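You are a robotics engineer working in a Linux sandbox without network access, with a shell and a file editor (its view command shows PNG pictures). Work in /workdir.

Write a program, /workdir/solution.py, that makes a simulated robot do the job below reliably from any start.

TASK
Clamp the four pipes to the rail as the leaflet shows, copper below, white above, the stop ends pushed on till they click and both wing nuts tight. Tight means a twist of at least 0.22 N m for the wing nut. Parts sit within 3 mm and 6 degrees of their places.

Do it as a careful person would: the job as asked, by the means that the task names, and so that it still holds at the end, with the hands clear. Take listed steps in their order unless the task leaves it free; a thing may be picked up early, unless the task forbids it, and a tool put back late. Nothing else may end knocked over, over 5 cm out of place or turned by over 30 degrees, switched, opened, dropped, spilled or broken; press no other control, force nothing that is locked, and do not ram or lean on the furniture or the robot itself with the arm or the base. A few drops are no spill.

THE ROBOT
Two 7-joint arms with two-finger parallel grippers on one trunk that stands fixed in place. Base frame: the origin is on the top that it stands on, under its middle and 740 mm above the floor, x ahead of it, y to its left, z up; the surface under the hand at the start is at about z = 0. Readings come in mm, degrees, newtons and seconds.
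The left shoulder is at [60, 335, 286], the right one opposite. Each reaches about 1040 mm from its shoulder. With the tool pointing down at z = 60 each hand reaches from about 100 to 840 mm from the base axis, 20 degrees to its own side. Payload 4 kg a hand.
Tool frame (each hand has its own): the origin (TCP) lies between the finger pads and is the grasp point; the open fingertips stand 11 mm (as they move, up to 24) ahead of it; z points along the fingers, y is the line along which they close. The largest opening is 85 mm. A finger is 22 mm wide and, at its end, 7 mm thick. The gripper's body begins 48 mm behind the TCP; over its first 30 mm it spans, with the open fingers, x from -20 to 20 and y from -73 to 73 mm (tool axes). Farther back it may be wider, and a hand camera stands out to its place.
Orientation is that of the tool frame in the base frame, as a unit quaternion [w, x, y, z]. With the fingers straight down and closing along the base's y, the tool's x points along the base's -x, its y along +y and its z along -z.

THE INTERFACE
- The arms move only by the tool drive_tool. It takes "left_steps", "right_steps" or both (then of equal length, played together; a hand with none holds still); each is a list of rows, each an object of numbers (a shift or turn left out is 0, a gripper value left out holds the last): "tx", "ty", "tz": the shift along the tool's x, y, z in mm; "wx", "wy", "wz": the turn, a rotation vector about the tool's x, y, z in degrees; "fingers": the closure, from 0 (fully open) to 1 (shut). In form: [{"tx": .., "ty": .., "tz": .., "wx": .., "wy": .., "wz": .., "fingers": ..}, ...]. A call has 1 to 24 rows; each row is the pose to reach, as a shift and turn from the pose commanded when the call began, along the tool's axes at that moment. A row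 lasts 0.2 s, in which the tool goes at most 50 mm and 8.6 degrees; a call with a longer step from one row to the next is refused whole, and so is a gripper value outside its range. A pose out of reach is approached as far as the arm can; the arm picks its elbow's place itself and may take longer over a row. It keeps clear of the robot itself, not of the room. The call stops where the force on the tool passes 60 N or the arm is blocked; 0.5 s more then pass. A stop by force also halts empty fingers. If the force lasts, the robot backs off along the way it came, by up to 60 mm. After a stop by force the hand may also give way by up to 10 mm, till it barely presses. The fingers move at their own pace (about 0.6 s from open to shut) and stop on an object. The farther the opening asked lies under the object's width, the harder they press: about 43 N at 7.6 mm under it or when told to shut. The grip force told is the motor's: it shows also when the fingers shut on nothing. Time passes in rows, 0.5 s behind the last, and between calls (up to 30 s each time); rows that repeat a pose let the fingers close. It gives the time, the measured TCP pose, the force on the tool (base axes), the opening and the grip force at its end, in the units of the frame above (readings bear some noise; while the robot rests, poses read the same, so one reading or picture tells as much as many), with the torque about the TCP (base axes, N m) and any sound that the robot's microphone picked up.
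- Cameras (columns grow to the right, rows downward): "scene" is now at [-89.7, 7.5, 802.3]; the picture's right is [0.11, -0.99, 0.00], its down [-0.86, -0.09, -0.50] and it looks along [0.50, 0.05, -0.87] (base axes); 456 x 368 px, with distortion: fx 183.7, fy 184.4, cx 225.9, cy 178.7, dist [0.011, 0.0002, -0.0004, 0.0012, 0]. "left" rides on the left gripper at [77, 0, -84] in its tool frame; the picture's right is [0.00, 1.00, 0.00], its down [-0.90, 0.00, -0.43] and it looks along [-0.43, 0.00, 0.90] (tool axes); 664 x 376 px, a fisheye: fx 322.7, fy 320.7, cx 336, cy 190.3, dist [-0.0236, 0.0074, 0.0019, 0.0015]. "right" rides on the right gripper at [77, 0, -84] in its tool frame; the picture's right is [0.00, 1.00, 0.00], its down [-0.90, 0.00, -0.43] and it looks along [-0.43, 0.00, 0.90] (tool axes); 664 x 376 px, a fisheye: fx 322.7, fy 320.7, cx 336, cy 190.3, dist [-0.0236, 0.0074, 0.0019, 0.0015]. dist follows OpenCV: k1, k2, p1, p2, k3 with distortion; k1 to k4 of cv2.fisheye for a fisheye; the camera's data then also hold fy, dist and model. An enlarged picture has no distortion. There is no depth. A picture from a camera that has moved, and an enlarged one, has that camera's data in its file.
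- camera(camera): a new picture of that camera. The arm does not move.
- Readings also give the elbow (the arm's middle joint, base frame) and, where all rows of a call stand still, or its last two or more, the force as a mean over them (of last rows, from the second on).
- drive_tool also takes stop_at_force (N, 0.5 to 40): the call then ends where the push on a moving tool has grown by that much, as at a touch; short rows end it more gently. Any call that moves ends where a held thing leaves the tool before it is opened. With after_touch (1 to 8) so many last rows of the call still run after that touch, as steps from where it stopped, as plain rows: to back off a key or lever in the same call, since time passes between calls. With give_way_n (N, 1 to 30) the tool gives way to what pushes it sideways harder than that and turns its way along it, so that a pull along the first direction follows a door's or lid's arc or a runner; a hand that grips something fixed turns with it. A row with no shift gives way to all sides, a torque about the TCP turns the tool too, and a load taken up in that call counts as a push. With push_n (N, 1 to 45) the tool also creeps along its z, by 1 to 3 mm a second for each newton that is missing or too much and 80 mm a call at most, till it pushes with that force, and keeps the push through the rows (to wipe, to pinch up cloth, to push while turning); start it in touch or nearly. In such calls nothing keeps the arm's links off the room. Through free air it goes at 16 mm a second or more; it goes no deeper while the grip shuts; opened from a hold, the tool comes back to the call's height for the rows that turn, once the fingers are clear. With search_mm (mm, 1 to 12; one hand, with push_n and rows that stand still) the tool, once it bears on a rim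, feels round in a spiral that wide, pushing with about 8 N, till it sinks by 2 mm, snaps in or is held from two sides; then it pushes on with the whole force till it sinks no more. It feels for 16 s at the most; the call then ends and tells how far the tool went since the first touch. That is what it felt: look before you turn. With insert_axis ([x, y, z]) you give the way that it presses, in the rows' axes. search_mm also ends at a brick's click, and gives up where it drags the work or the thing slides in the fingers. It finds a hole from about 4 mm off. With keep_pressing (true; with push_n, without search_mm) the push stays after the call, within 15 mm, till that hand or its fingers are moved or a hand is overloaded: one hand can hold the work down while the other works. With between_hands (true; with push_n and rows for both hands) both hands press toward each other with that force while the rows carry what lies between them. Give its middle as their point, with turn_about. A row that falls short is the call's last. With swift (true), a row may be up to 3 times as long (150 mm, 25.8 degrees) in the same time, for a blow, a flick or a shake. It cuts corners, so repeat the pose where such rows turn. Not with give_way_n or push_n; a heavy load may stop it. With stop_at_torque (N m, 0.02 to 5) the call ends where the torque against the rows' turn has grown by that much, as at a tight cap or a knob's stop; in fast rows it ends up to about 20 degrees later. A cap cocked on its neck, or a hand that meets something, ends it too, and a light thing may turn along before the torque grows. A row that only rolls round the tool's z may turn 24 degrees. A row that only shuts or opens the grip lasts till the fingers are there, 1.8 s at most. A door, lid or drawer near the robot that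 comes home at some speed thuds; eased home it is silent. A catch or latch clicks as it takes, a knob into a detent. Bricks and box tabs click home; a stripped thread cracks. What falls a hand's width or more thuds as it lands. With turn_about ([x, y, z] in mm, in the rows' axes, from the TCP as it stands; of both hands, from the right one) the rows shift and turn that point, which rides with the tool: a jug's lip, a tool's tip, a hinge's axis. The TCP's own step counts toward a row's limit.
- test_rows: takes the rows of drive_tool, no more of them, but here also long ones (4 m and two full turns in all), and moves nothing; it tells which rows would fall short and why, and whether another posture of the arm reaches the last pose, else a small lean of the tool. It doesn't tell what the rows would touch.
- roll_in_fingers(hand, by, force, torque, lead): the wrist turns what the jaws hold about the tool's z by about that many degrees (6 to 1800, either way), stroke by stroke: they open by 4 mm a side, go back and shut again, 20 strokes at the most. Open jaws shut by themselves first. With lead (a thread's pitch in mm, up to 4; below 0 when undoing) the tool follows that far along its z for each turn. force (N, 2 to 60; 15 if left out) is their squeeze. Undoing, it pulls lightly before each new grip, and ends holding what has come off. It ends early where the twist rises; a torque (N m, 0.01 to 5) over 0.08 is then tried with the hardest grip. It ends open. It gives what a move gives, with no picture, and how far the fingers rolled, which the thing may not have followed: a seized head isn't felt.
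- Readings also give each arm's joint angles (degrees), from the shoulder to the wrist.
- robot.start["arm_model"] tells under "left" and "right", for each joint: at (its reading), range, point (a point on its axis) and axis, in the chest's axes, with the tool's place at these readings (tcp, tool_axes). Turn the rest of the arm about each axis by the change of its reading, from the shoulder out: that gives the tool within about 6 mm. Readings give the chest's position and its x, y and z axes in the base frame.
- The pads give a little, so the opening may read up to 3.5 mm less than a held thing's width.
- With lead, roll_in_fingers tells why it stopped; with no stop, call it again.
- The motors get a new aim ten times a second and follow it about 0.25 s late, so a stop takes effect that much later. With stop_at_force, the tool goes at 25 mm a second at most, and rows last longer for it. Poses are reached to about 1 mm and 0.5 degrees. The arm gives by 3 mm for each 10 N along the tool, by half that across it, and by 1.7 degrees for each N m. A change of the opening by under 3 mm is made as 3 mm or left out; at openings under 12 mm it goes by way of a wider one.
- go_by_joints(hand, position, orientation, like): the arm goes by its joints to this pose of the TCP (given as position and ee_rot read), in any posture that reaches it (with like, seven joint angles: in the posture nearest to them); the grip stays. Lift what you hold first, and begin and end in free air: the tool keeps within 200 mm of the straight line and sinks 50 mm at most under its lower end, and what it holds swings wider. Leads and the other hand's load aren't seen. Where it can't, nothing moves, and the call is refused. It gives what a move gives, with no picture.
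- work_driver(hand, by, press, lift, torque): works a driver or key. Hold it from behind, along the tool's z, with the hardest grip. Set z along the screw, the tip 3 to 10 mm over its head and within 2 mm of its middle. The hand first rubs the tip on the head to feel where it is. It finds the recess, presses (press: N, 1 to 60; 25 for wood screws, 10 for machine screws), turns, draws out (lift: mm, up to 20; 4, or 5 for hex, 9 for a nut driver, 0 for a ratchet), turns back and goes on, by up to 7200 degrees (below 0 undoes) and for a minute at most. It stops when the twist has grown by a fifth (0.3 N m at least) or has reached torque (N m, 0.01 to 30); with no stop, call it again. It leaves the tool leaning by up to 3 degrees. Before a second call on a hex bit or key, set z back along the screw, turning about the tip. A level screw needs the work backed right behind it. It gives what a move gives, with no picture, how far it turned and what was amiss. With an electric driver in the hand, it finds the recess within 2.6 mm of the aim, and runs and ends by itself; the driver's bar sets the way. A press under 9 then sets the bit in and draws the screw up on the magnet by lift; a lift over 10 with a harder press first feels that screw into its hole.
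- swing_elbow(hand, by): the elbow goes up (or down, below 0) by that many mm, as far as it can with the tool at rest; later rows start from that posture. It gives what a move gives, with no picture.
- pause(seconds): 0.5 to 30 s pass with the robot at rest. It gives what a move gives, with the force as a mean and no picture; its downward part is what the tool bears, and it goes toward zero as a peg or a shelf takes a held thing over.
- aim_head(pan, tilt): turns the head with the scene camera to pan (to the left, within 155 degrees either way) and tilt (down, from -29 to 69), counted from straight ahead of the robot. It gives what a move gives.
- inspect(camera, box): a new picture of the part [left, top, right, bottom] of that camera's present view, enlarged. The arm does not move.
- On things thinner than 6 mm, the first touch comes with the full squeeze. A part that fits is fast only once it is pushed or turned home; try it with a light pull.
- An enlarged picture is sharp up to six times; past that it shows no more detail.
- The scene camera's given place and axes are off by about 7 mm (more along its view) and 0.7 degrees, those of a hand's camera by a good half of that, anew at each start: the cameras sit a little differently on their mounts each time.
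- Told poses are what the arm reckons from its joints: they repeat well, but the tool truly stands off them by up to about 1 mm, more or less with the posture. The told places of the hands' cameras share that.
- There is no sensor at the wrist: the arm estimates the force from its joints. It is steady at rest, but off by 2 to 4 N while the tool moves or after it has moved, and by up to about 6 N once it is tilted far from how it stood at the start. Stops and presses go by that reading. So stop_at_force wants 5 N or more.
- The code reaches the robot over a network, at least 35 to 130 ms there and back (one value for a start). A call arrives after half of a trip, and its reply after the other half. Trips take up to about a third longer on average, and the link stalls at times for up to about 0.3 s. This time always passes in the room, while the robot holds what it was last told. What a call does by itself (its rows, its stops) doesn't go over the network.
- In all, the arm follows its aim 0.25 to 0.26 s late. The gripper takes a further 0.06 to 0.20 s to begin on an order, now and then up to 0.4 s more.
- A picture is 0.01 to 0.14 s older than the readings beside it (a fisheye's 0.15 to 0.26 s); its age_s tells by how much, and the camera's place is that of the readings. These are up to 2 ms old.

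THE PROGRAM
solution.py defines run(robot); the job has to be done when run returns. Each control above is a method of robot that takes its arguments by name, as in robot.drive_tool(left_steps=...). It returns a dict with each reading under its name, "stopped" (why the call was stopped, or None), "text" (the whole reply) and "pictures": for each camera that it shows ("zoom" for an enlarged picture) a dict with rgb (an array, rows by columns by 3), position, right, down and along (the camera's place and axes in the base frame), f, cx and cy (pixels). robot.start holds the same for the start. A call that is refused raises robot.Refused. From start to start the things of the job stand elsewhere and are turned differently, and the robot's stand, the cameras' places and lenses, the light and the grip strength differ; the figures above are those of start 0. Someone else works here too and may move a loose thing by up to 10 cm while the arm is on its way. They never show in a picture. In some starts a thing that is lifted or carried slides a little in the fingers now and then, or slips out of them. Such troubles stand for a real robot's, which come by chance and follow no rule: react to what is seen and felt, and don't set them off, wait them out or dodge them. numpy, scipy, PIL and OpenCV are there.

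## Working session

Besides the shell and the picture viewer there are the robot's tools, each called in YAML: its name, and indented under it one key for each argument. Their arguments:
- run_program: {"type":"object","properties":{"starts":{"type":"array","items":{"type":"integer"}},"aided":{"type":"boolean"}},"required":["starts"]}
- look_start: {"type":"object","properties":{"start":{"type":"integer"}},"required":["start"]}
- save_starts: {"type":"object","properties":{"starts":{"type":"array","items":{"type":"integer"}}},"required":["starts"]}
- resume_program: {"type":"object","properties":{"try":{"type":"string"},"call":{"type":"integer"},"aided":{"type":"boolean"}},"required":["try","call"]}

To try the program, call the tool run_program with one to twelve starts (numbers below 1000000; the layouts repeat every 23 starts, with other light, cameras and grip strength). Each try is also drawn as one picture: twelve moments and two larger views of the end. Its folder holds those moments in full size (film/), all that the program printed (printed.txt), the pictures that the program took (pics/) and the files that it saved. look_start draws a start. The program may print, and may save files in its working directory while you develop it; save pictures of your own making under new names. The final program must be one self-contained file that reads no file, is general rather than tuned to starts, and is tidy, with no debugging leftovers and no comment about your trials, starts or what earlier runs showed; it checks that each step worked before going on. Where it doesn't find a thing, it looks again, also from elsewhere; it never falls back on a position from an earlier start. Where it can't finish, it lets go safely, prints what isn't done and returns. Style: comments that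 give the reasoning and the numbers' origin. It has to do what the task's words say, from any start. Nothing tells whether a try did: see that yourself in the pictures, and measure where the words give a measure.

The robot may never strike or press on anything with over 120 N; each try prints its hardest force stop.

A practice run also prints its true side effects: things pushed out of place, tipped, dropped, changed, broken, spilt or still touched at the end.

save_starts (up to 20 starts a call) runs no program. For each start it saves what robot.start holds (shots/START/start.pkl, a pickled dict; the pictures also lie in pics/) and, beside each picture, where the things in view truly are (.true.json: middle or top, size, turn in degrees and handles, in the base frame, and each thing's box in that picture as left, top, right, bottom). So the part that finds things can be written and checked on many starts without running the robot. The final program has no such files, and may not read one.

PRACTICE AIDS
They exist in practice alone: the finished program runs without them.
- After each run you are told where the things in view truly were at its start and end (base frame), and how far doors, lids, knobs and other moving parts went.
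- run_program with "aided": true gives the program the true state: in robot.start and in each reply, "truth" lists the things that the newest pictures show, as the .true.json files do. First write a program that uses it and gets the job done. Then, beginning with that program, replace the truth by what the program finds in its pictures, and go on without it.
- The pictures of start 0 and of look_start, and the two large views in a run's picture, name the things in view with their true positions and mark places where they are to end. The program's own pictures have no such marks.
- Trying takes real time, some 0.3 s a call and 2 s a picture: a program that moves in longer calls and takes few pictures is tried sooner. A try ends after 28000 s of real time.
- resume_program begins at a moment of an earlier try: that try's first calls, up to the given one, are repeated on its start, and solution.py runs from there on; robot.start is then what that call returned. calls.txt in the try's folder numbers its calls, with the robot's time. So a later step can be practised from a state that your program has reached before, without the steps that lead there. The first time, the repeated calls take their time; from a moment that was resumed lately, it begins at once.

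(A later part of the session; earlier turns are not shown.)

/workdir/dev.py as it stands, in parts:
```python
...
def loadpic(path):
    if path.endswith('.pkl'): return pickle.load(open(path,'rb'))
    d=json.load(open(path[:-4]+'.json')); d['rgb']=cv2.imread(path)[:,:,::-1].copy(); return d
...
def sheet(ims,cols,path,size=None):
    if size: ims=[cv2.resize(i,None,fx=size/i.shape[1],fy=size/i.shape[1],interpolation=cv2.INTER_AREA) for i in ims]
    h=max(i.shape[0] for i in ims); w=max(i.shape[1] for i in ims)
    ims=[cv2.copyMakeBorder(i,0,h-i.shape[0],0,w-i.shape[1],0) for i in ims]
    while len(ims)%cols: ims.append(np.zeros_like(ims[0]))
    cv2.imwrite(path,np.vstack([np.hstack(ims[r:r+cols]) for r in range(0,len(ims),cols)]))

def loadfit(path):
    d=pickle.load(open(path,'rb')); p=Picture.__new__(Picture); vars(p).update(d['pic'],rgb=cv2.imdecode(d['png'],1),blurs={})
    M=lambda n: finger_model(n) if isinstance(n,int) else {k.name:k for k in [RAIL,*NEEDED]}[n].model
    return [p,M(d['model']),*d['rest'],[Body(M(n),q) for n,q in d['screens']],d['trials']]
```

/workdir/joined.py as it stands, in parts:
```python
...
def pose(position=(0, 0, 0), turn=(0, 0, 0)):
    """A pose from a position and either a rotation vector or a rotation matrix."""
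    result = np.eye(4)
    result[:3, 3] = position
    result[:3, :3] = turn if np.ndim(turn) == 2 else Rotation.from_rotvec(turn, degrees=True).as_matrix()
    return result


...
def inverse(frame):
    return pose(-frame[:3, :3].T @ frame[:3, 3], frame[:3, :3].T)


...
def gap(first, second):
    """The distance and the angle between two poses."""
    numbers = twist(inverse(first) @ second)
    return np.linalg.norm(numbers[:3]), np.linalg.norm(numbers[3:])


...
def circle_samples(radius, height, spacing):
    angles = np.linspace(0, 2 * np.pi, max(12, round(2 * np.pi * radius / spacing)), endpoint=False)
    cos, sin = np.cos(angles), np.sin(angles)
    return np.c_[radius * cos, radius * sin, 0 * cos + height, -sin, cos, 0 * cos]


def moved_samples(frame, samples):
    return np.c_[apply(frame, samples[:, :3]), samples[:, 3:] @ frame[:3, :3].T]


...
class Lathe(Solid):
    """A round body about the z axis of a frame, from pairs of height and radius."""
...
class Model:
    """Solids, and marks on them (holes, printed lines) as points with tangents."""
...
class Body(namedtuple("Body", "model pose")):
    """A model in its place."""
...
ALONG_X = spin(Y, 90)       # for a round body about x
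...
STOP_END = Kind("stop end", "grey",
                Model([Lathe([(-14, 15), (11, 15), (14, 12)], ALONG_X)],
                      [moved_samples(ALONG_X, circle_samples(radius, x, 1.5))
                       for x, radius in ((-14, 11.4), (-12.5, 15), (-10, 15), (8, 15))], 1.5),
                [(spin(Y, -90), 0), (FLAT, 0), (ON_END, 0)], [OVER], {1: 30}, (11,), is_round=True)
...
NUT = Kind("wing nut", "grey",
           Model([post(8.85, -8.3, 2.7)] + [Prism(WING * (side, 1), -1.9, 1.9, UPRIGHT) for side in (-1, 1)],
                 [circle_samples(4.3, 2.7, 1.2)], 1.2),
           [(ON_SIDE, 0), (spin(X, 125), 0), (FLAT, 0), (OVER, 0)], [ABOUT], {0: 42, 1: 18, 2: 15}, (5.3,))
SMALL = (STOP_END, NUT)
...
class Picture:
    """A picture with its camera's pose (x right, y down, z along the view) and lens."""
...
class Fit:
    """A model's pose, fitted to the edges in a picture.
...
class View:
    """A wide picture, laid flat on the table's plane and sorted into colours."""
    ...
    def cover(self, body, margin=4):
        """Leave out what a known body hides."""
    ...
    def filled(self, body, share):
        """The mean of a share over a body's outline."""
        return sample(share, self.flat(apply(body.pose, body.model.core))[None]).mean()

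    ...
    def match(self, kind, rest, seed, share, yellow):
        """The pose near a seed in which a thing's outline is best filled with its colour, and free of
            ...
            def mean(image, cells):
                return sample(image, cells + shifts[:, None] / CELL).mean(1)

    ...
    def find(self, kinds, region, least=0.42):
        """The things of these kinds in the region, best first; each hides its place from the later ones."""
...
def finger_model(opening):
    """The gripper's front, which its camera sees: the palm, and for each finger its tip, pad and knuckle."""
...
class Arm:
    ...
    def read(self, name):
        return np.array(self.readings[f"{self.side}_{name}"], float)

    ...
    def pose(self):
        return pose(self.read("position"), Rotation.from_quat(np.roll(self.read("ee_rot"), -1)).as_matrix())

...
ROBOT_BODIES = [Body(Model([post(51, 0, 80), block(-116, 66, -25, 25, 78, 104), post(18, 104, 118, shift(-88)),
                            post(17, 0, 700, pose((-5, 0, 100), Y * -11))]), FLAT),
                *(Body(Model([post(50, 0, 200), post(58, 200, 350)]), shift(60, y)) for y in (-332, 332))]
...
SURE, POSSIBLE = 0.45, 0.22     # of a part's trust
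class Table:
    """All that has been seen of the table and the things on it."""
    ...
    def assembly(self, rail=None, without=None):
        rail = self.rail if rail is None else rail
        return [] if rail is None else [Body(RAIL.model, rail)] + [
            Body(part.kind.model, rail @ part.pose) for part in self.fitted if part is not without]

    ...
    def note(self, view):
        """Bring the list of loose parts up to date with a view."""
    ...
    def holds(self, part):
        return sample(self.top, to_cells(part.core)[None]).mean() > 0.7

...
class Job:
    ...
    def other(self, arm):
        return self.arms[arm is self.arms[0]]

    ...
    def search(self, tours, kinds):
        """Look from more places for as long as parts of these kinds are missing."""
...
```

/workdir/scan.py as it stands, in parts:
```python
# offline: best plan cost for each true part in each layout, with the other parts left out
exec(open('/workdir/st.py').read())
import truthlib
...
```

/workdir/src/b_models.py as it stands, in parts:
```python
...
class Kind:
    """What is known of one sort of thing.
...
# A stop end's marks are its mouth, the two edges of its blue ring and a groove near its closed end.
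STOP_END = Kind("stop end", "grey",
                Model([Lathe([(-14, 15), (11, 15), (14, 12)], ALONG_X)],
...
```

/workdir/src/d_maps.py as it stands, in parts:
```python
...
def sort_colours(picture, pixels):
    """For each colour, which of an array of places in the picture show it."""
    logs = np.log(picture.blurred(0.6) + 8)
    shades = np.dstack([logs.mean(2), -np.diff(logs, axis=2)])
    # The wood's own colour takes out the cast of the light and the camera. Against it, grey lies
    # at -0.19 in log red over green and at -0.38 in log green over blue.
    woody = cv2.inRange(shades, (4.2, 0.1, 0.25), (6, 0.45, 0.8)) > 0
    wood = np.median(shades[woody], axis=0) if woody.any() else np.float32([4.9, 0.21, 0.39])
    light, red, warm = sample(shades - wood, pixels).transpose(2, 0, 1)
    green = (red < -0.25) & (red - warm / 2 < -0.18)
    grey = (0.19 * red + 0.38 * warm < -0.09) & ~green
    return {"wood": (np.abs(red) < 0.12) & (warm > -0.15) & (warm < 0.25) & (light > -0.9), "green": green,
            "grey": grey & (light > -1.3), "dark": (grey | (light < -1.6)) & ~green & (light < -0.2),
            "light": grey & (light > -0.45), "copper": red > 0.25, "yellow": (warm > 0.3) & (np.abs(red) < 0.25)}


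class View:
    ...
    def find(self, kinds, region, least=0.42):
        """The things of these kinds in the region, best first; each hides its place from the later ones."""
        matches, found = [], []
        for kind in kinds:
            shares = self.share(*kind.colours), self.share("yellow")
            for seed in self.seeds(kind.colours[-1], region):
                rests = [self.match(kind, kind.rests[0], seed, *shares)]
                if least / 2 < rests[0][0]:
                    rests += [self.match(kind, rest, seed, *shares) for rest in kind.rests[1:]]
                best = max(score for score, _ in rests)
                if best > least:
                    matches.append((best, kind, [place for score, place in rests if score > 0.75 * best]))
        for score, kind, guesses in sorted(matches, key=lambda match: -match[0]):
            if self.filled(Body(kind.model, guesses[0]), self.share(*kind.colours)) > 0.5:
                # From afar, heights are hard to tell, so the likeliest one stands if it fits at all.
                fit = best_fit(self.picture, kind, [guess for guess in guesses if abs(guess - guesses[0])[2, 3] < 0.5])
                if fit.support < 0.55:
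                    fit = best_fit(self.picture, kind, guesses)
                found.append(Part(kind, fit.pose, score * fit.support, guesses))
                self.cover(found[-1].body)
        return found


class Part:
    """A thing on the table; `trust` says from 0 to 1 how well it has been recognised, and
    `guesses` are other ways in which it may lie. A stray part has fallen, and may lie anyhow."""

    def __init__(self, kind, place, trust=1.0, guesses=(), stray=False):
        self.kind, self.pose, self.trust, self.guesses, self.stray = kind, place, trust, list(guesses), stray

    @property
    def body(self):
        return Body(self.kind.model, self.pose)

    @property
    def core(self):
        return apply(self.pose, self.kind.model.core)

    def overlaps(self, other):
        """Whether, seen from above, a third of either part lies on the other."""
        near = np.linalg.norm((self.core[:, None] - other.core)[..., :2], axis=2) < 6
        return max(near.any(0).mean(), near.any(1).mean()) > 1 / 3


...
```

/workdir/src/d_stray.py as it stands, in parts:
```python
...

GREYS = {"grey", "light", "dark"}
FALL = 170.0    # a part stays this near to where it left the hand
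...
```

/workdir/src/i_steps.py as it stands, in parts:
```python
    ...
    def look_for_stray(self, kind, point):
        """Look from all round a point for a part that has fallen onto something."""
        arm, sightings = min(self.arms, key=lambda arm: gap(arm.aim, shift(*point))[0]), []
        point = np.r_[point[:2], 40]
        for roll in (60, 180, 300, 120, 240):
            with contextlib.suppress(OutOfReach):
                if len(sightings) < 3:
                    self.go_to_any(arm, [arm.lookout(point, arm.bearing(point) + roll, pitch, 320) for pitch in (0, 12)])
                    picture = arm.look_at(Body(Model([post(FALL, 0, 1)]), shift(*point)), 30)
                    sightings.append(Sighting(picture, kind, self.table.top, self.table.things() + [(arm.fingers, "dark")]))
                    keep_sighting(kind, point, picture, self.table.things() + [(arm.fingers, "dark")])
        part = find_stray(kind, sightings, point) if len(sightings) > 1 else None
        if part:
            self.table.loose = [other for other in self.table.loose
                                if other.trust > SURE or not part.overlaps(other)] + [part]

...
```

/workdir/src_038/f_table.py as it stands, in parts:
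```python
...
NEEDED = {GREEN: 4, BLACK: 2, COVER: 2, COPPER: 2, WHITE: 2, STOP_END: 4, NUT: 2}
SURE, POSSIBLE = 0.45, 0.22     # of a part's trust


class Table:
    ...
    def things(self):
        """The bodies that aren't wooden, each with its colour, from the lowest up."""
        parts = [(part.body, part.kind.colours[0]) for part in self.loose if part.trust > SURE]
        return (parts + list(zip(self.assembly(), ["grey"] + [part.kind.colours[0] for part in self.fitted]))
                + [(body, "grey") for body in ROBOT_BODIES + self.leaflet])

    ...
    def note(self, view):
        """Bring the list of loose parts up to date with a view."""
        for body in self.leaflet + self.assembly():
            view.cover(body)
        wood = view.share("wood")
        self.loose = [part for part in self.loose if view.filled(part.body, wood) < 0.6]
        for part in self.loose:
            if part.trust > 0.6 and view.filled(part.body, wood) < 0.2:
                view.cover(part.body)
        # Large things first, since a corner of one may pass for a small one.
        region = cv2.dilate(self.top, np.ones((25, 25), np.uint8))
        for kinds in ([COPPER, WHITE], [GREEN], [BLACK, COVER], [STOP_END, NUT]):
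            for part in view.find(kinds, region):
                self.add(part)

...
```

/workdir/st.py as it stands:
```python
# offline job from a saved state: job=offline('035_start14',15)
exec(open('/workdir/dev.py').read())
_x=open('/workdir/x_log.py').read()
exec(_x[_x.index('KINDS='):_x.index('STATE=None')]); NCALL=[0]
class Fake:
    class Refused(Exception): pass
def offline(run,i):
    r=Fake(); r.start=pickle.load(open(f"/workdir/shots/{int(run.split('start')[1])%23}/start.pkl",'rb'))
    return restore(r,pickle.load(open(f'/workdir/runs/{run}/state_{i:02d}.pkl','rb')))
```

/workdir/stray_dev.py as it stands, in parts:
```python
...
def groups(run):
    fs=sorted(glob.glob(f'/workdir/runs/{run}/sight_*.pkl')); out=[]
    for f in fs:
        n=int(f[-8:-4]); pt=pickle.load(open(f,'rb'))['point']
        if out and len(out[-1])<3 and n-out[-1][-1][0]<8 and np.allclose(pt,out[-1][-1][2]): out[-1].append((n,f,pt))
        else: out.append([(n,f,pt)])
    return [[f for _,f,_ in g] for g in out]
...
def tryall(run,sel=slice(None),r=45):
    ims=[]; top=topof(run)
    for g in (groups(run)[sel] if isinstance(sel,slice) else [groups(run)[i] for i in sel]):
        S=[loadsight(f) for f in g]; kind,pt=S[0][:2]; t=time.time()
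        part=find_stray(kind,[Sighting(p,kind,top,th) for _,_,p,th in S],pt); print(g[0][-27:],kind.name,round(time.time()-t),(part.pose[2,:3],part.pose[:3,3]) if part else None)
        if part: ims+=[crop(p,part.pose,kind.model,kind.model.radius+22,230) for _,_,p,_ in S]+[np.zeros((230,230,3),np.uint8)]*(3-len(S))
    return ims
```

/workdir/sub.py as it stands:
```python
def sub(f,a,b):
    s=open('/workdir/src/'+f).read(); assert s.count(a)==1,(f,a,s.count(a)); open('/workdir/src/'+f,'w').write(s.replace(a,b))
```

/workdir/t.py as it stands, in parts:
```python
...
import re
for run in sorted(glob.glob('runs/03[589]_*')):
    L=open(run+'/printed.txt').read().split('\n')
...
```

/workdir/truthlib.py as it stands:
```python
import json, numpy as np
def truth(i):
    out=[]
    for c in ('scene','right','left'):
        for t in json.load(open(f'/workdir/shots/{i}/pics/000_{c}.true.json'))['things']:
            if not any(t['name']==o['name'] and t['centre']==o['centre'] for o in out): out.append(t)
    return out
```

```bash
cd /workdir && cat > small_ev.py <<'EOF'
exec(open('/workdir/st.py').read())
import re,time,collections
runs=sys.argv[2:] or [r[5:] for r in sorted(glob.glob('runs/03[589]_*')) if os.path.exists(r+'/state_00.pkl')]
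runs=runs[int(sys.argv[1][0])::int(sys.argv[1][2])]
rows=[]
for run in runs:
    job=offline(run,0); T=job.table; truth=[p for p in T.loose if p.trust>SURE]
    fs=sorted([f for f in glob.glob(f'runs/{run}/pics/*.png') if re.search(r'/(\d+)_(left|right)',f) and not '/000' in f],key=lambda f:int(re.search(r'/(\d+)_',f.split('pics')[1])[1]))[:6]
    for f in fs:
        arm=job.arms['right' in f]; p=Picture(loadpic(f),arm.correction)
        v=View(p,ROBOT_BODIES+[Body(finger_model(85),p.told@inverse(arm.mount))])
        for b in T.leaflet+T.assembly()+[q.body for q in truth if q.kind not in SMALL]: v.cover(b)
        vis=[q for q in truth if q.kind in SMALL and v.filled(q.body,v.open.astype(np.float32))>.8]
        found=[q for q in v.find([STOP_END,NUT],cv2.dilate(T.top,np.ones((25,25),np.uint8))) if q.trust>POSSIBLE and T.holds(q)]
        for q in vis:
            m=[r for r in found if gap(r.pose,q.pose)[0]<18]
            rows.append((run,f[-14:],q.kind.name,q.pose[:2,3].round(),m[0].kind.name if m else 'miss',m[0].trust if m else 0))
        for r in found:
            if not any(gap(r.pose,q.pose)[0]<18 for q in truth if q.kind in SMALL): rows.append((run,f[-14:],'none',r.pose[:2,3].round(),r.kind.name,r.trust))
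pickle.dump(rows,open(f'ev_{sys.argv[1][0]}.pkl','wb'))
EOF
cat > small_sum.py <<'EOF'
import pickle,collections,numpy as np
rows=sum([pickle.load(open(f'/workdir/ev_{i}.pkl','rb')) for i in (0,1)],[])
d=collections.defaultdict(list)
for r in rows: d[r[2],r[4]].append(r[5])
for k,v in sorted(d.items()): print(k,len(v),np.percentile(v,[0,10,50,90,100]).round(2),'sure',sum(x>.45 for x in v))
EOF
export OMP_NUM_THREADS=1 OPENBLAS_NUM_THREADS=1; time (python small_ev.py 0/2 & sleep 2; python small_ev.py 1/2; wait); python small_sum.py
```

```text
('none', 'stop end') 6 [0.25 0.29 0.72 0.79 0.8 ] sure 4
('none', 'wing nut') 39 [0.23 0.24 0.3  0.45 0.75] sure 4
('stop end', 'stop end') 319 [0.43 0.6  0.75 0.85 0.92] sure 318
('stop end', 'wing nut') 11 [0.26 0.44 0.49 0.52 0.56] sure 9
('wing nut', 'miss') 3 [0. 0. 0. 0. 0.] sure 0
('wing nut', 'stop end') 6 [0.73 0.73 0.77 0.82 0.85] sure 6
('wing nut', 'wing nut') 170 [0.35 0.49 0.72 0.83 0.94] sure 162
real	3m45.544s
user	7m14.083s
sys	0m2.878s
```

```bash
cd /workdir && python - <<'EOF'
import pickle
rows=sum([pickle.load(open(f'/workdir/ev_{i}.pkl','rb')) for i in (0,1)],[])
for r in rows:
    if r[2]!=r[4] and (r[5]>.4 or r[4]=='miss'): print(r)
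EOF
```

```text
('035_start10', 's/016_left.png', 'none', array([ 254., -119.]), 'wing nut', np.float32(0.7483415))
('035_start12', '/010_right.png', 'wing nut', array([507., 155.]), 'miss', 0)
('035_start12', '/014_right.png', 'stop end', array([564.,  17.]), 'wing nut', np.float32(0.45047697))
('035_start12', '/014_right.png', 'none', array([509., 136.]), 'wing nut', np.float32(0.487698))
('035_start14', '/025_right.png', 'stop end', array([582.,  58.]), 'wing nut', np.float32(0.5208554))
('035_start14', '/029_right.png', 'stop end', array([ 566., -144.]), 'wing nut', np.float32(0.491))
('035_start14', '/029_right.png', 'wing nut', array([638.,  -3.]), 'miss', 0)
('035_start14', '/029_right.png', 'none', array([656., -16.]), 'wing nut', np.float32(0.7336586))
('035_start16', 's/014_left.png', 'none', array([ 69., 479.]), 'wing nut', np.float32(0.44307914))
('035_start16', '/023_right.png', 'wing nut', array([491., 192.]), 'miss', 0)
('035_start16', '/023_right.png', 'none', array([498., 174.]), 'wing nut', np.float32(0.43276075))
('038_start20', '/027_right.png', 'stop end', array([578.,  16.]), 'wing nut', np.float32(0.5617914))
('038_start22', '/028_right.png', 'stop end', array([ 648., -179.]), 'wing nut', np.float32(0.47772166))
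('035_start13', '/030_right.png', 'stop end', array([669.,   6.]), 'wing nut', np.float32(0.43869907))
('035_start15', '/029_right.png', 'stop end', array([611.,  -6.]), 'wing nut', np.float32(0.48740375))
('035_start15', '/029_right.png', 'stop end', array([363., 117.]), 'wing nut', np.float32(0.5183909))
('038_start37', '/023_right.png', 'stop end', array([581.,  58.]), 'wing nut', np.float32(0.49575552))
('039_start4', '/007_right.png', 'wing nut', array([645., -41.]), 'stop end', np.float32(0.73655134))
('039_start4', '/007_right.png', 'none', array([618.,  15.]), 'stop end', np.float32(0.75064754))
('039_start4', '/014_right.png', 'wing nut', array([645., -41.]), 'stop end', np.float32(0.8545065))
('039_start4', '/014_right.png', 'none', array([616.,  11.]), 'stop end', np.float32(0.7815219))
('039_start4', 's/020_left.png', 'wing nut', array([645., -41.]), 'stop end', np.float32(0.7788858))
('039_start4', 's/020_left.png', 'none', array([621.,  15.]), 'stop end', np.float32(0.69379586))
('039_start4', 's/027_left.png', 'wing nut', array([645., -41.]), 'stop end', np.float32(0.78181976))
('039_start4', 's/027_left.png', 'none', array([620.,  15.]), 'stop end', np.float32(0.7973735))
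('039_start4', 's/027_left.png', 'none', array([ 552., -141.]), 'wing nut', np.float32(0.45611733))
('039_start8', '/020_right.png', 'wing nut', array([ 503., -369.]), 'stop end', np.float32(0.7626738))
('039_start8', '/023_right.png', 'wing nut', array([ 503., -369.]), 'stop end', np.float32(0.73191047))
('039_start8', '/027_right.png', 'stop end', array([ 514., -252.]), 'wing nut', np.float32(0.4531879))
```

```bash
cd /workdir && cat > t.py <<'EOF'
exec(open('/workdir/st.py').read())
import truthlib
for run in ['039_start4','039_start8']:
    job=offline(run,0)
    print([(p.kind.name[:4],p.pose[:3,3].round().tolist(),round(float(p.trust),2)) for p in job.table.loose if p.kind in SMALL])
    print([(t['name'],t['centre']) for t in truthlib.truth(int(run.split('start')[1])) if 'nut' in t['name'] or 'stop' in t['name']])
    print(sorted(os.listdir(f'runs/{run}/pics'))[:60:2])
EOF
python t.py
```

```text
[('stop', [586.0, 63.0, 14.0], 0.74), ('wing', [714.0, -378.0, 9.0], 0.29), ('wing', [500.0, 188.0, 9.0], 0.33), ('wing', [645.0, -41.0, 9.0], 0.47), ('stop', [357.0, -197.0, 14.0], 0.88), ('wing', [490.0, 166.0, 9.0], 0.55), ('wing', [611.0, 13.0, 9.0], 0.42), ('wing', [547.0, -159.0, 9.0], 0.79), ('wing', [142.0, 88.0, 9.0], 0.24)]
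[('wing nut', [551.0, -158.0, 9.0]), ('wing nut', [490.0, 172.0, 9.0]), ('pipe stop end', [585.0, 62.0, 14.0]), ('pipe stop end', [347.0, -194.0, 14.0])]
['000_left.json', '000_right.json', '000_scene.json', '007_right.json', '010_right.json', '014_right.json', '020_left.json', '023_left.json', '027_left.json', '030_zoom.json', '034_zoom.json', '038_zoom.json', '043_zoom.json', '050_zoom.json', '055_zoom.json', '058_zoom.json', '062_zoom.json', '068_right.json', '071_right.json', '075_right.json', '080_right.json', '083_right.json', '090_left.json', '094_left.json', '098_left.json', '1001_zoom.json', '1004_zoom.json', '1007_zoom.json', '1011_zoom.json', '101_left.json']
[('stop', [567.0, -99.0, 14.0], 0.81), ('stop', [514.0, -252.0, 14.0], 0.86), ('wing', [539.0, -23.0, 9.0], 0.86), ('wing', [503.0, -369.0, 9.0], 0.62), ('stop', [567.0, -174.0, 14.0], 0.77), ('wing', [501.0, -111.0, 9.0], 0.64), ('wing', [712.0, -370.0, 9.0], 0.41), ('wing', [-109.0, -301.0, 13.0], 0.25), ('wing', [-23.0, 319.0, 9.0], 0.24), ('wing', [80.0, 405.0, 9.0], 0.22)]
[('wing nut', [541.0, -23.0, 9.0]), ('wing nut', [500.0, -117.0, 9.0]), ('pipe stop end', [566.0, -174.0, 14.0]), ('pipe stop end', [513.0, -252.0, 14.0])]
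['000_left.json', '000_right.json', '000_scene.json', '007_left.json', '010_left.json', '014_left.json', '020_right.json', '023_right.json', '027_right.json', '032_zoom.json', '036_zoom.json', '039_zoom.json', '043_zoom.json', '051_zoom.json', '061_zoom.json', '066_zoom.json', '070_zoom.json', '074_left.json', '078_left.json', '081_left.json', '085_left.json', '088_left.json', '094_right.json', '098_right.json', '1003_right.json', '1006_zoom.json', '1009_zoom.json', '1018_zoom.json', '101_right.json', '1026_zoom.json']
```

```bash
cd /workdir && grep -h ' cal ' runs/039_start4/printed.txt runs/039_start8/printed.txt runs/038_start2*/printed.txt| cut -c1-150; cat > t.py <<'EOF'
exec(open('/workdir/st.py').read())
import re
run='039_start4'
job=offline(run,0); T=job.table; T.loose=[]
fs=sorted([f for f in glob.glob(f'runs/{run}/pics/*.png') if re.search(r'/(\d+)_(left|right)',f) and not '/000' in f],key=lambda f:int(re.search(r'/(\d+)_',f.split('pics')[1])[1]))[:12]
oa=Table.add
def add(self,p):
    if p.pose[0,3]>560 and -100<p.pose[1,3]<100: print('   add',p.kind.name,p.pose[:3,3].round(),round(p.trust,2))
    oa(self,p)
Table.add=add
for f in fs:
    arm=job.arms['right' in f]; p=Picture(loadpic(f),arm.correction)
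    v=View(p,ROBOT_BODIES+[Body(finger_model(85),p.told@inverse(arm.mount))]); T.note(v)
    print(f[-14:],[(p.kind.name[:4],p.pose[:2,3].round().tolist(),round(float(p.trust),2)) for p in T.loose if p.pose[0,3]>560 and -100<p.pose[1,3]<100])
EOF
python t.py
```

```text
[105 192s] cal [ 0.31  2.11  8.78 -0.32  0.27  0.17] [418.18 -78.03  -0.43   0.     0.   135.22]
[105 192s] cal [  0.78   4.26 -10.17   0.01   0.17   0.32] [417.9  -77.5   -0.08   0.     0.   134.68]
[109 185s] cal [-2.25  5.3  -4.42 -0.29 -0.16 -0.03] [ 417.1  -148.34   -0.08    0.      0.    135.2 ]
[109 185s] cal [ -2.01  -0.23 -13.25  -0.01   0.09   0.18] [ 417.33 -148.43   -0.15    0.      0.    135.06]
[85 147s] cal [ 2.01 -0.08 -0.97  0.   -0.2  -0.2 ] [417.09 -77.37  -0.43   0.     0.   135.06]
[85 147s] cal [ 0.54  2.3  -9.27 -0.39 -0.27  0.27] [417.36 -77.87  -0.13   0.     0.   134.87]
[86 153s] cal [ 2.57 -1.49  0.8   0.36 -0.34  0.46] [417.7  -78.44  -0.41   0.     0.   134.74]
[86 153s] cal [ 3.71  0.52 -0.3   0.66  0.18  0.57] [417.25 -77.06   0.05   0.     0.   134.99]
[92 158s] cal [-0.94 -1.14  0.94  0.26 -0.16 -0.16] [ 417.25 -148.5    -0.12    0.      0.    135.11]
[92 158s] cal [ 3.69 -1.37  0.84  0.34  0.12  0.05] [ 416.8  -148.42    0.07    0.      0.    135.05]
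   add black clamp [771. -64.  47.] 0.07
   add cover [601.  51.   2.] 0.18
   add stop end [658. -38.  14.] 0.74
   add stop end [650.  65.  14.] 0.14
   add wing nut [747. -27.   9.] 0.14
/007_right.png [('stop', [658.0, -38.0], 0.74)]
   add wing nut [583.  51.   9.] 0.49
/010_right.png [('stop', [658.0, -38.0], 0.74), ('wing', [583.0, 51.0], 0.49)]
   add cover [609.  41.  16.] 0.28
   add wing nut [598.  99.   9.] 0.37
   add wing nut [610.  13.   9.] 0.42
/014_right.png [('stop', [658.0, -38.0], 0.74), ('wing', [583.0, 51.0], 0.49), ('wing', [598.0, 99.0], 0.37), ('wing', [610.0, 13.0], 0.42)]
   add green clamp half [758. -34.  47.] 0.5
   add cover [605.  40.  16.] 0.22
s/020_left.png [('stop', [658.0, -38.0], 0.74), ('wing', [583.0, 51.0], 0.49), ('wing', [610.0, 13.0], 0.42)]
s/023_left.png [('stop', [658.0, -38.0], 0.74), ('wing', [583.0, 51.0], 0.49), ('wing', [610.0, 13.0], 0.42)]
   add cover [619.  43.  16.] 0.3
   add wing nut [612.  12.   9.] 0.47
   add wing nut [577.  59.   9.] 0.3
s/027_left.png [('stop', [658.0, -38.0], 0.74), ('cove', [619.0, 43.0], 0.3), ('wing', [612.0, 12.0], 0.47), ('wing', [577.0, 59.0], 0.3)]
/068_right.png [('stop', [658.0, -38.0], 0.74), ('cove', [619.0, 43.0], 0.3), ('wing', [612.0, 12.0], 0.47), ('wing', [577.0, 59.0], 0.3)]
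/071_right.png [('stop', [658.0, -38.0], 0.74), ('cove', [619.0, 43.0], 0.3), ('wing', [612.0, 12.0], 0.47), ('wing', [577.0, 59.0], 0.3)]
   add black clamp [651.  63.  22.] 0.08
   add cover [604.  38.  16.] 0.22
/075_right.png [('stop', [658.0, -38.0], 0.74), ('wing', [612.0, 12.0], 0.47), ('wing', [577.0, 59.0], 0.3)]
   add cover [787. -70.  16.] 0.34
/080_right.png [('stop', [658.0, -38.0], 0.74), ('wing', [612.0, 12.0], 0.47), ('wing', [577.0, 59.0], 0.3)]
/083_right.png [('stop', [658.0, -38.0], 0.74), ('wing', [612.0, 12.0], 0.47), ('wing', [577.0, 59.0], 0.3)]
s/090_left.png [('stop', [658.0, -38.0], 0.74), ('wing', [612.0, 12.0], 0.47), ('wing', [577.0, 59.0], 0.3)]
```

```bash
cd /workdir && cp -r src src_039 && cat sub.py && python - <<'EOF'
import sys; sys.path.insert(0,'/workdir')
from sub import sub
sub('d_maps.py','''    return {"wood": (np.abs(red) < 0.12) & (warm > -0.15) & (warm < 0.25) & (light > -0.9), "green": green,
            "grey": grey & (light > -1.3), "dark": (grey | (light < -1.6)) & ~green & (light < -0.2),
            "light": grey & (light > -0.45), "copper": red > 0.25, "yellow": (warm > 0.3) & (np.abs(red) < 0.25)}
''','''    drab = grey | (light < -1.6) & ~green   # grey or black
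    return {"wood": (np.abs(red) < 0.12) & (warm > -0.15) & (warm < 0.25) & (light > -0.9), "green": green,
            "drab": drab, "dark": drab & (light < -0.2), "grey": grey & (light > -1.3), "light": grey & (light > -0.45),
            "copper": red > 0.25, "yellow": (warm > 0.3) & (np.abs(red) < 0.25)}
''')
sub('b_models.py','STOP_END = Kind("stop end", "grey",','STOP_END = Kind("stop end", "drab",')
sub('d_stray.py','GREYS = {"grey", "light", "dark"}','GREYS = {"drab", "dark", "grey", "light"}')
sub('d_maps.py','''        """The things of these kinds in the region, best first; each hides its place from the later ones."""''',
'''        """The things of these kinds in the region, best first; a sure one hides its place from the later ones.
        The small kinds look alike, so for that one of them has to be beyond doubt."""''')
sub('d_maps.py','''                self.cover(found[-1].body)
''','''                if found[-1].trust > (CERTAIN if kind in SMALL else SURE):
                    self.cover(found[-1].body)
''')
sub('f_table.py','''SURE, POSSIBLE = 0.45, 0.22     # of a part's trust
''','')
sub('d_maps.py','''class Part:
''','''POSSIBLE, SURE, CERTAIN = 0.22, 0.45, 0.6   # of a part's trust


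class Part:
''')
sub('f_table.py','if part.trust > 0.6 and view','if part.trust > CERTAIN and view')
sub('f_table.py','for part in self.loose if part.trust > SURE]\n        return (parts','for part in self.loose if part.trust > CERTAIN]\n        return (parts')
sub('i_steps.py','if other.trust > SURE or not part.overlaps(other)]','if other.trust > CERTAIN or not part.overlaps(other)]')
EOF
cat > survey_ev.py <<'EOF'
exec(open('/workdir/st.py').read())
import re
runs=sys.argv[2:] or [r[5:] for r in sorted(glob.glob('runs/03[589]_*')) if os.path.exists(r+'/state_00.pkl')]
for run in runs[int(sys.argv[1][0])::int(sys.argv[1][2])]:
    job=offline(run,0); T=job.table; T.loose=[]
    fs=sorted([f for f in glob.glob(f'runs/{run}/pics/*.png') if re.search(r'/(\d+)_(left|right)',f) and not '/000' in f],key=lambda f:int(re.search(r'/(\d+)_',f.split('pics')[1])[1]))[:6]
    for f in fs:
        arm=job.arms['right' in f]; p=Picture(loadpic(f),arm.correction)
        T.note(View(p,ROBOT_BODIES+[Body(finger_model(85),p.told@inverse(arm.mount))]))
    odd=[f"{k.name[:5]}:{sum(p.kind is k and p.trust>SURE for p in T.loose)}" for k in NEEDED if sum(p.kind is k and p.trust>SURE for p in T.loose)!=NEEDED[k]]
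    print(run,odd,' '.join(f"{p.kind.name[:4]}({p.pose[0,3]:.0f},{p.pose[1,3]:.0f}){p.trust:.2f}" for p in T.loose if p.trust<CERTAIN),flush=True)
EOF
export OMP_NUM_THREADS=1 OPENBLAS_NUM_THREADS=1; time (timeout 570 python survey_ev.py 0/2 > ev0.txt & sleep 2; timeout 565 python survey_ev.py 1/2 > ev1.txt; wait); cat ev0.txt ev1.txt
```

```text
def sub(f,a,b):
    s=open('/workdir/src/'+f).read(); assert s.count(a)==1,(f,a,s.count(a)); open('/workdir/src/'+f,'w').write(s.replace(a,b))
035_start10 ['white:1'] wing(822,-351)0.43 cove(796,-405)0.35 cove(774,-452)0.29 wing(727,-549)0.43
035_start12 ['wing :3'] stop(634,-188)0.25 wing(202,-443)0.25 wing(509,136)0.49 whit(733,-319)0.56 wing(498,159)0.57 wing(354,341)0.29
035_start14 ['cover:3', 'white:1'] cove(690,-402)0.39 cove(633,-441)0.38 wing(608,87)0.29 stop(547,-310)0.31 wing(379,309)0.24 wing(583,-700)0.30
035_start16 ['cover:4', 'white:0'] cove(738,-349)0.44 wing(836,-172)0.34 wing(785,-311)0.28 wing(491,192)0.46 wing(69,479)0.44 stop(738,-119)0.37 stop(784,-165)0.27 wing(362,333)0.25 wing(597,87)0.26 cove(709,-299)0.57 cove(-254,153)0.28 wing(766,-256)0.40
038_start18 [] wing(730,-370)0.42 wing(614,-399)0.33 copp(526,-293)0.52 wing(573,-20)0.28
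038_start20 ['cover:4', 'white:1'] cove(831,-324)0.60 wing(227,463)0.30 cove(683,-393)0.39 cove(764,-352)0.49 stop(751,-178)0.27 wing(607,89)0.33
038_start22 ['white:1'] wing(-64,280)0.25 wing(-281,-132)0.23 cove(691,-554)0.41 cove(744,-478)0.32 wing(815,-408)0.35 wing(158,-484)0.39 wing(579,38)0.29
039_start10 ['white:1', 'wing :4'] wing(825,-352)0.46 wing(-275,-131)0.23 cove(793,-411)0.31 wing(726,-550)0.46 stop(762,-461)0.29
039_start5 ['cover:3', 'white:1'] whit(784,-293)0.56 wing(796,-448)0.44 wing(211,-381)0.25
035_start11 ['cover:3', 'white:0'] cove(780,-338)0.57 cove(704,-383)0.33 wing(616,-445)0.39 wing(650,-496)0.43 wing(809,-392)0.29 stop(705,-446)0.23 stop(719,-250)0.23 wing(284,326)0.31
035_start13 ['cover:3', 'white:1'] cove(764,-314)0.58 wing(718,-365)0.36 wing(443,254)0.31 stop(615,-434)0.39 stop(538,-303)0.26 wing(237,-479)0.30 stop(650,-202)0.34
035_start15 [] whit(738,-339)0.59 wing(261,431)0.30 stop(785,-303)0.26 wing(710,-376)0.39 wing(599,90)0.27
038_start17 ['white:1'] cove(791,-374)0.34 cove(745,-426)0.32 wing(672,-545)0.38 wing(571,48)0.25
038_start19 ['white:1'] cove(733,-451)0.26 wing(674,-535)0.36 wing(811,-361)0.36 wing(293,328)0.26
038_start21 ['cover:3', 'white:1'] wing(742,-363)0.37 wing(656,-459)0.36 stop(682,-200)0.37 stop(726,-253)0.31 wing(385,314)0.27 stop(573,-319)0.30 wing(561,130)0.33
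038_start37 ['cover:3', 'white:1', 'wing :3'] cove(701,-394)0.38 stop(675,-221)0.23 wing(606,-457)0.59 stop(382,305)0.25 wing(366,325)0.24 wing(608,85)0.31 wing(488,206)0.26
039_start4 ['cover:3', 'white:1'] cove(766,-348)0.58 cove(657,-387)0.43 stop(707,-363)0.24 whit(732,-293)0.55 wing(789,-325)0.29 cove(-266,145)0.23 wing(490,166)0.54 wing(195,495)0.35
039_start8 ['cover:3', 'white:0'] cove(794,-334)0.59 wing(224,397)0.31 cove(778,-400)0.35 cove(708,-362)0.41 stop(612,-400)0.44 wing(631,-460)0.38 stop(697,-424)0.26
real	8m9.690s
user	15m37.466s
sys	0m3.045s
```

```bash
cd /workdir && cat > t.py <<'EOF'
exec(open('/workdir/stray_dev.py').read())
ims=[]
for run,want in (('039_start4',['0475','0848']),('039_start5',['0571','0611','0699','0709','0847']),('039_start10',['0886','0896','0923'])):
    G=groups(run); ims+=tryall(run,[i for i,g in enumerate(G) if g[0][-8:-4] in want])
sheet(ims,6,'o.png')
EOF
time python t.py
```

```text
    stray stop end [((0.79), (0.12)), ((0.73), (0.01)), ((0.73), (-0.04)), ((0.71), (0.1)), ((0.7), (0.13))]
s/039_start4/sight_0475.pkl stop end 6 (array([-0.9 ,  0.02, -0.44]), array([691.07,  17.87,  17.82]))
    stray stop end [((0.83), (0.16)), ((0.78), (0.12)), ((0.74), (0.18)), ((0.73), (0.15)), ((0.72), (0.18))]
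s/039_start4/sight_0848.pkl stop end 6 (array([ 0.89,  0.11, -0.43]), array([690.02,  17.04,  19.2 ]))
    stray stop end [((0.58), (0.7)), ((0.57), (0.73)), ((0.57), (0.7)), ((0.56), (0.74)), ((0.56), (0.74))]
s/039_start5/sight_0571.pkl stop end 17 None
    stray stop end [((0.82), (0.88)), ((0.75), (0.92)), ((0.75), (0.92)), ((0.75), (0.91)), ((0.74), (0.9))]
s/039_start5/sight_0611.pkl stop end 13 (array([-1.  , -0.01, -0.02]), array([ 148.38, -202.2 ,   14.3 ]))
    stray stop end [((0.84), (0.4)), ((0.79), (0.38)), ((0.78), (0.39)), ((0.78), (0.38)), ((0.57), (0.39))]
s/039_start5/sight_0699.pkl stop end 14 (array([1.  , 0.03, 0.01]), array([530.69,  29.83,  14.46]))
    stray stop end [((0.55), (0.19)), ((0.42), (0.11)), ((0.4), (0.63)), ((0.4), (0.11)), ((0.38), (0.25))]
s/039_start5/sight_0709.pkl stop end 13 None
    stray stop end [((0.81), (0.79)), ((0.81), (0.79)), ((0.81), (0.78)), ((0.81), (0.78)), ((0.81), (0.78))]
s/039_start5/sight_0847.pkl stop end 11 (array([-1.  ,  0.03,  0.02]), array([514.38,  74.61,  14.44]))
    stray stop end [((0.72), (0.86)), ((0.71), (0.88)), ((0.55), (0.86)), ((0.55), (0.86)), ((0.54), (0.86))]
/039_start10/sight_0886.pkl stop end 13 (array([-0.27, -0.74,  0.62]), array([458.28,  28.57,  17.29]))
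    stray stop end [((0.77), (0.78)), ((0.77), (0.77)), ((0.55), (0.7)), ((0.52), (0.75)), ((0.52), (0.73))]
/039_start10/sight_0896.pkl stop end 11 (array([-0.22, -0.64,  0.74]), array([457.9 ,  28.46,  17.05]))
    stray stop end [((0.57), (0.9)), ((0.57), (0.89)), ((0.57), (0.88)), ((0.56), (0.83)), ((0.55), (0.93))]
/039_start10/sight_0923.pkl stop end 16 None
real	2m2.007s
user	2m0.921s
sys	0m4.199s
```

View /workdir/o.png

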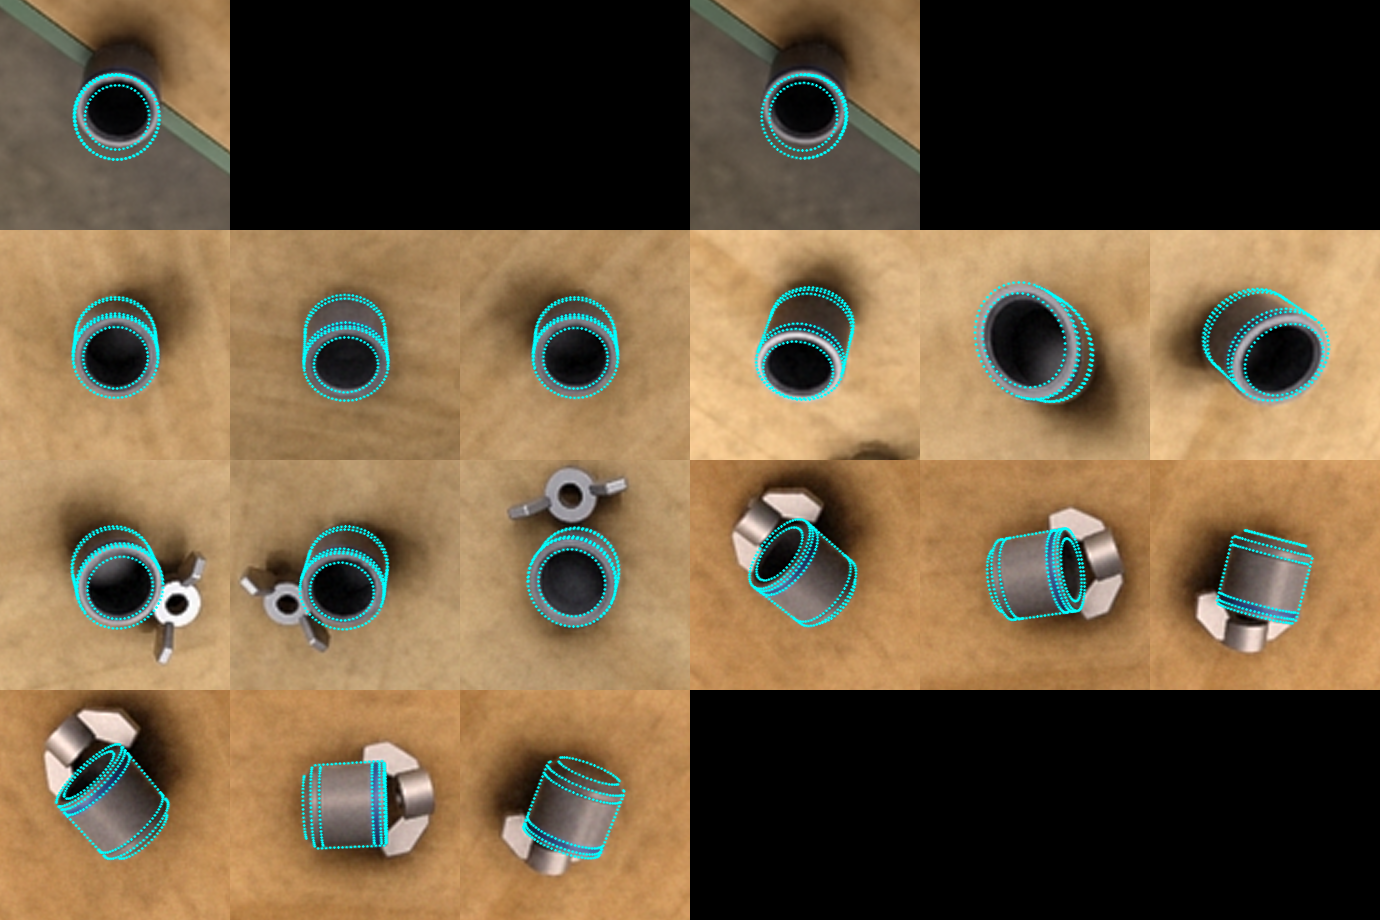

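```bash
cd /workdir && cat > t.py <<'EOF'
exec(open('/workdir/dev.py').read())
import re
fs=[]
for run in sorted(glob.glob('runs/03[89]_*')):
    for l in open(run+'/printed.txt'):
        m=re.match(r'\[(\d+) \d+s\] examine stop end (0\.[89]|1)',l)
        if m: fs.append(f'{run}/fit_{int(m[1]):04d}.pkl')
fs=fs[::2]; print(len(fs))
args=[loadfit(f) for f in fs]
base=[Fit(*a) for a in args]
def mk(marks,prof=[(-14, 15), (11, 15), (14, 12)]): return Model([Lathe(prof, ALONG_X)],[moved_samples(ALONG_X, circle_samples(r, x, 1.5)) for x, r in marks],1.5)
def ev(m):
    F=[Fit(a[0],m,b.pose,*a[3:6]) for a,b in zip(args,base)]
    ly=np.array([abs(b.pose[2,0])<.5 for b in base]); s=np.array([f.support for f in F])
    return s[ly].mean().round(3),s[~ly].mean().round(3),np.mean([(inverse(b.pose)@f.pose)[0,3] for b,f,l in zip(base,F,ly) if l]).round(2)
for r in (11.4,12,12.4,12.8): print(r,ev(mk(((-14, r), (-12.5, 15), (-10, 15), (8, 15)))))
print('noring',ev(mk(((-14, 12.4), (-10, 15), (8, 15)))))
EOF
time python t.py
```

```text
54
11.4 (np.float32(0.901), np.float32(0.907), np.float64(-0.0))
12 (np.float32(0.925), np.float32(0.89), np.float64(-0.07))
12.4 (np.float32(0.959), np.float32(0.903), np.float64(-0.11))
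12.8 (np.float32(0.973), np.float32(0.911), np.float64(-0.15))
noring (np.float32(0.957), np.float32(0.891), np.float64(-0.17))
real	0m8.009s
user	0m7.773s
sys	0m0.524s
```

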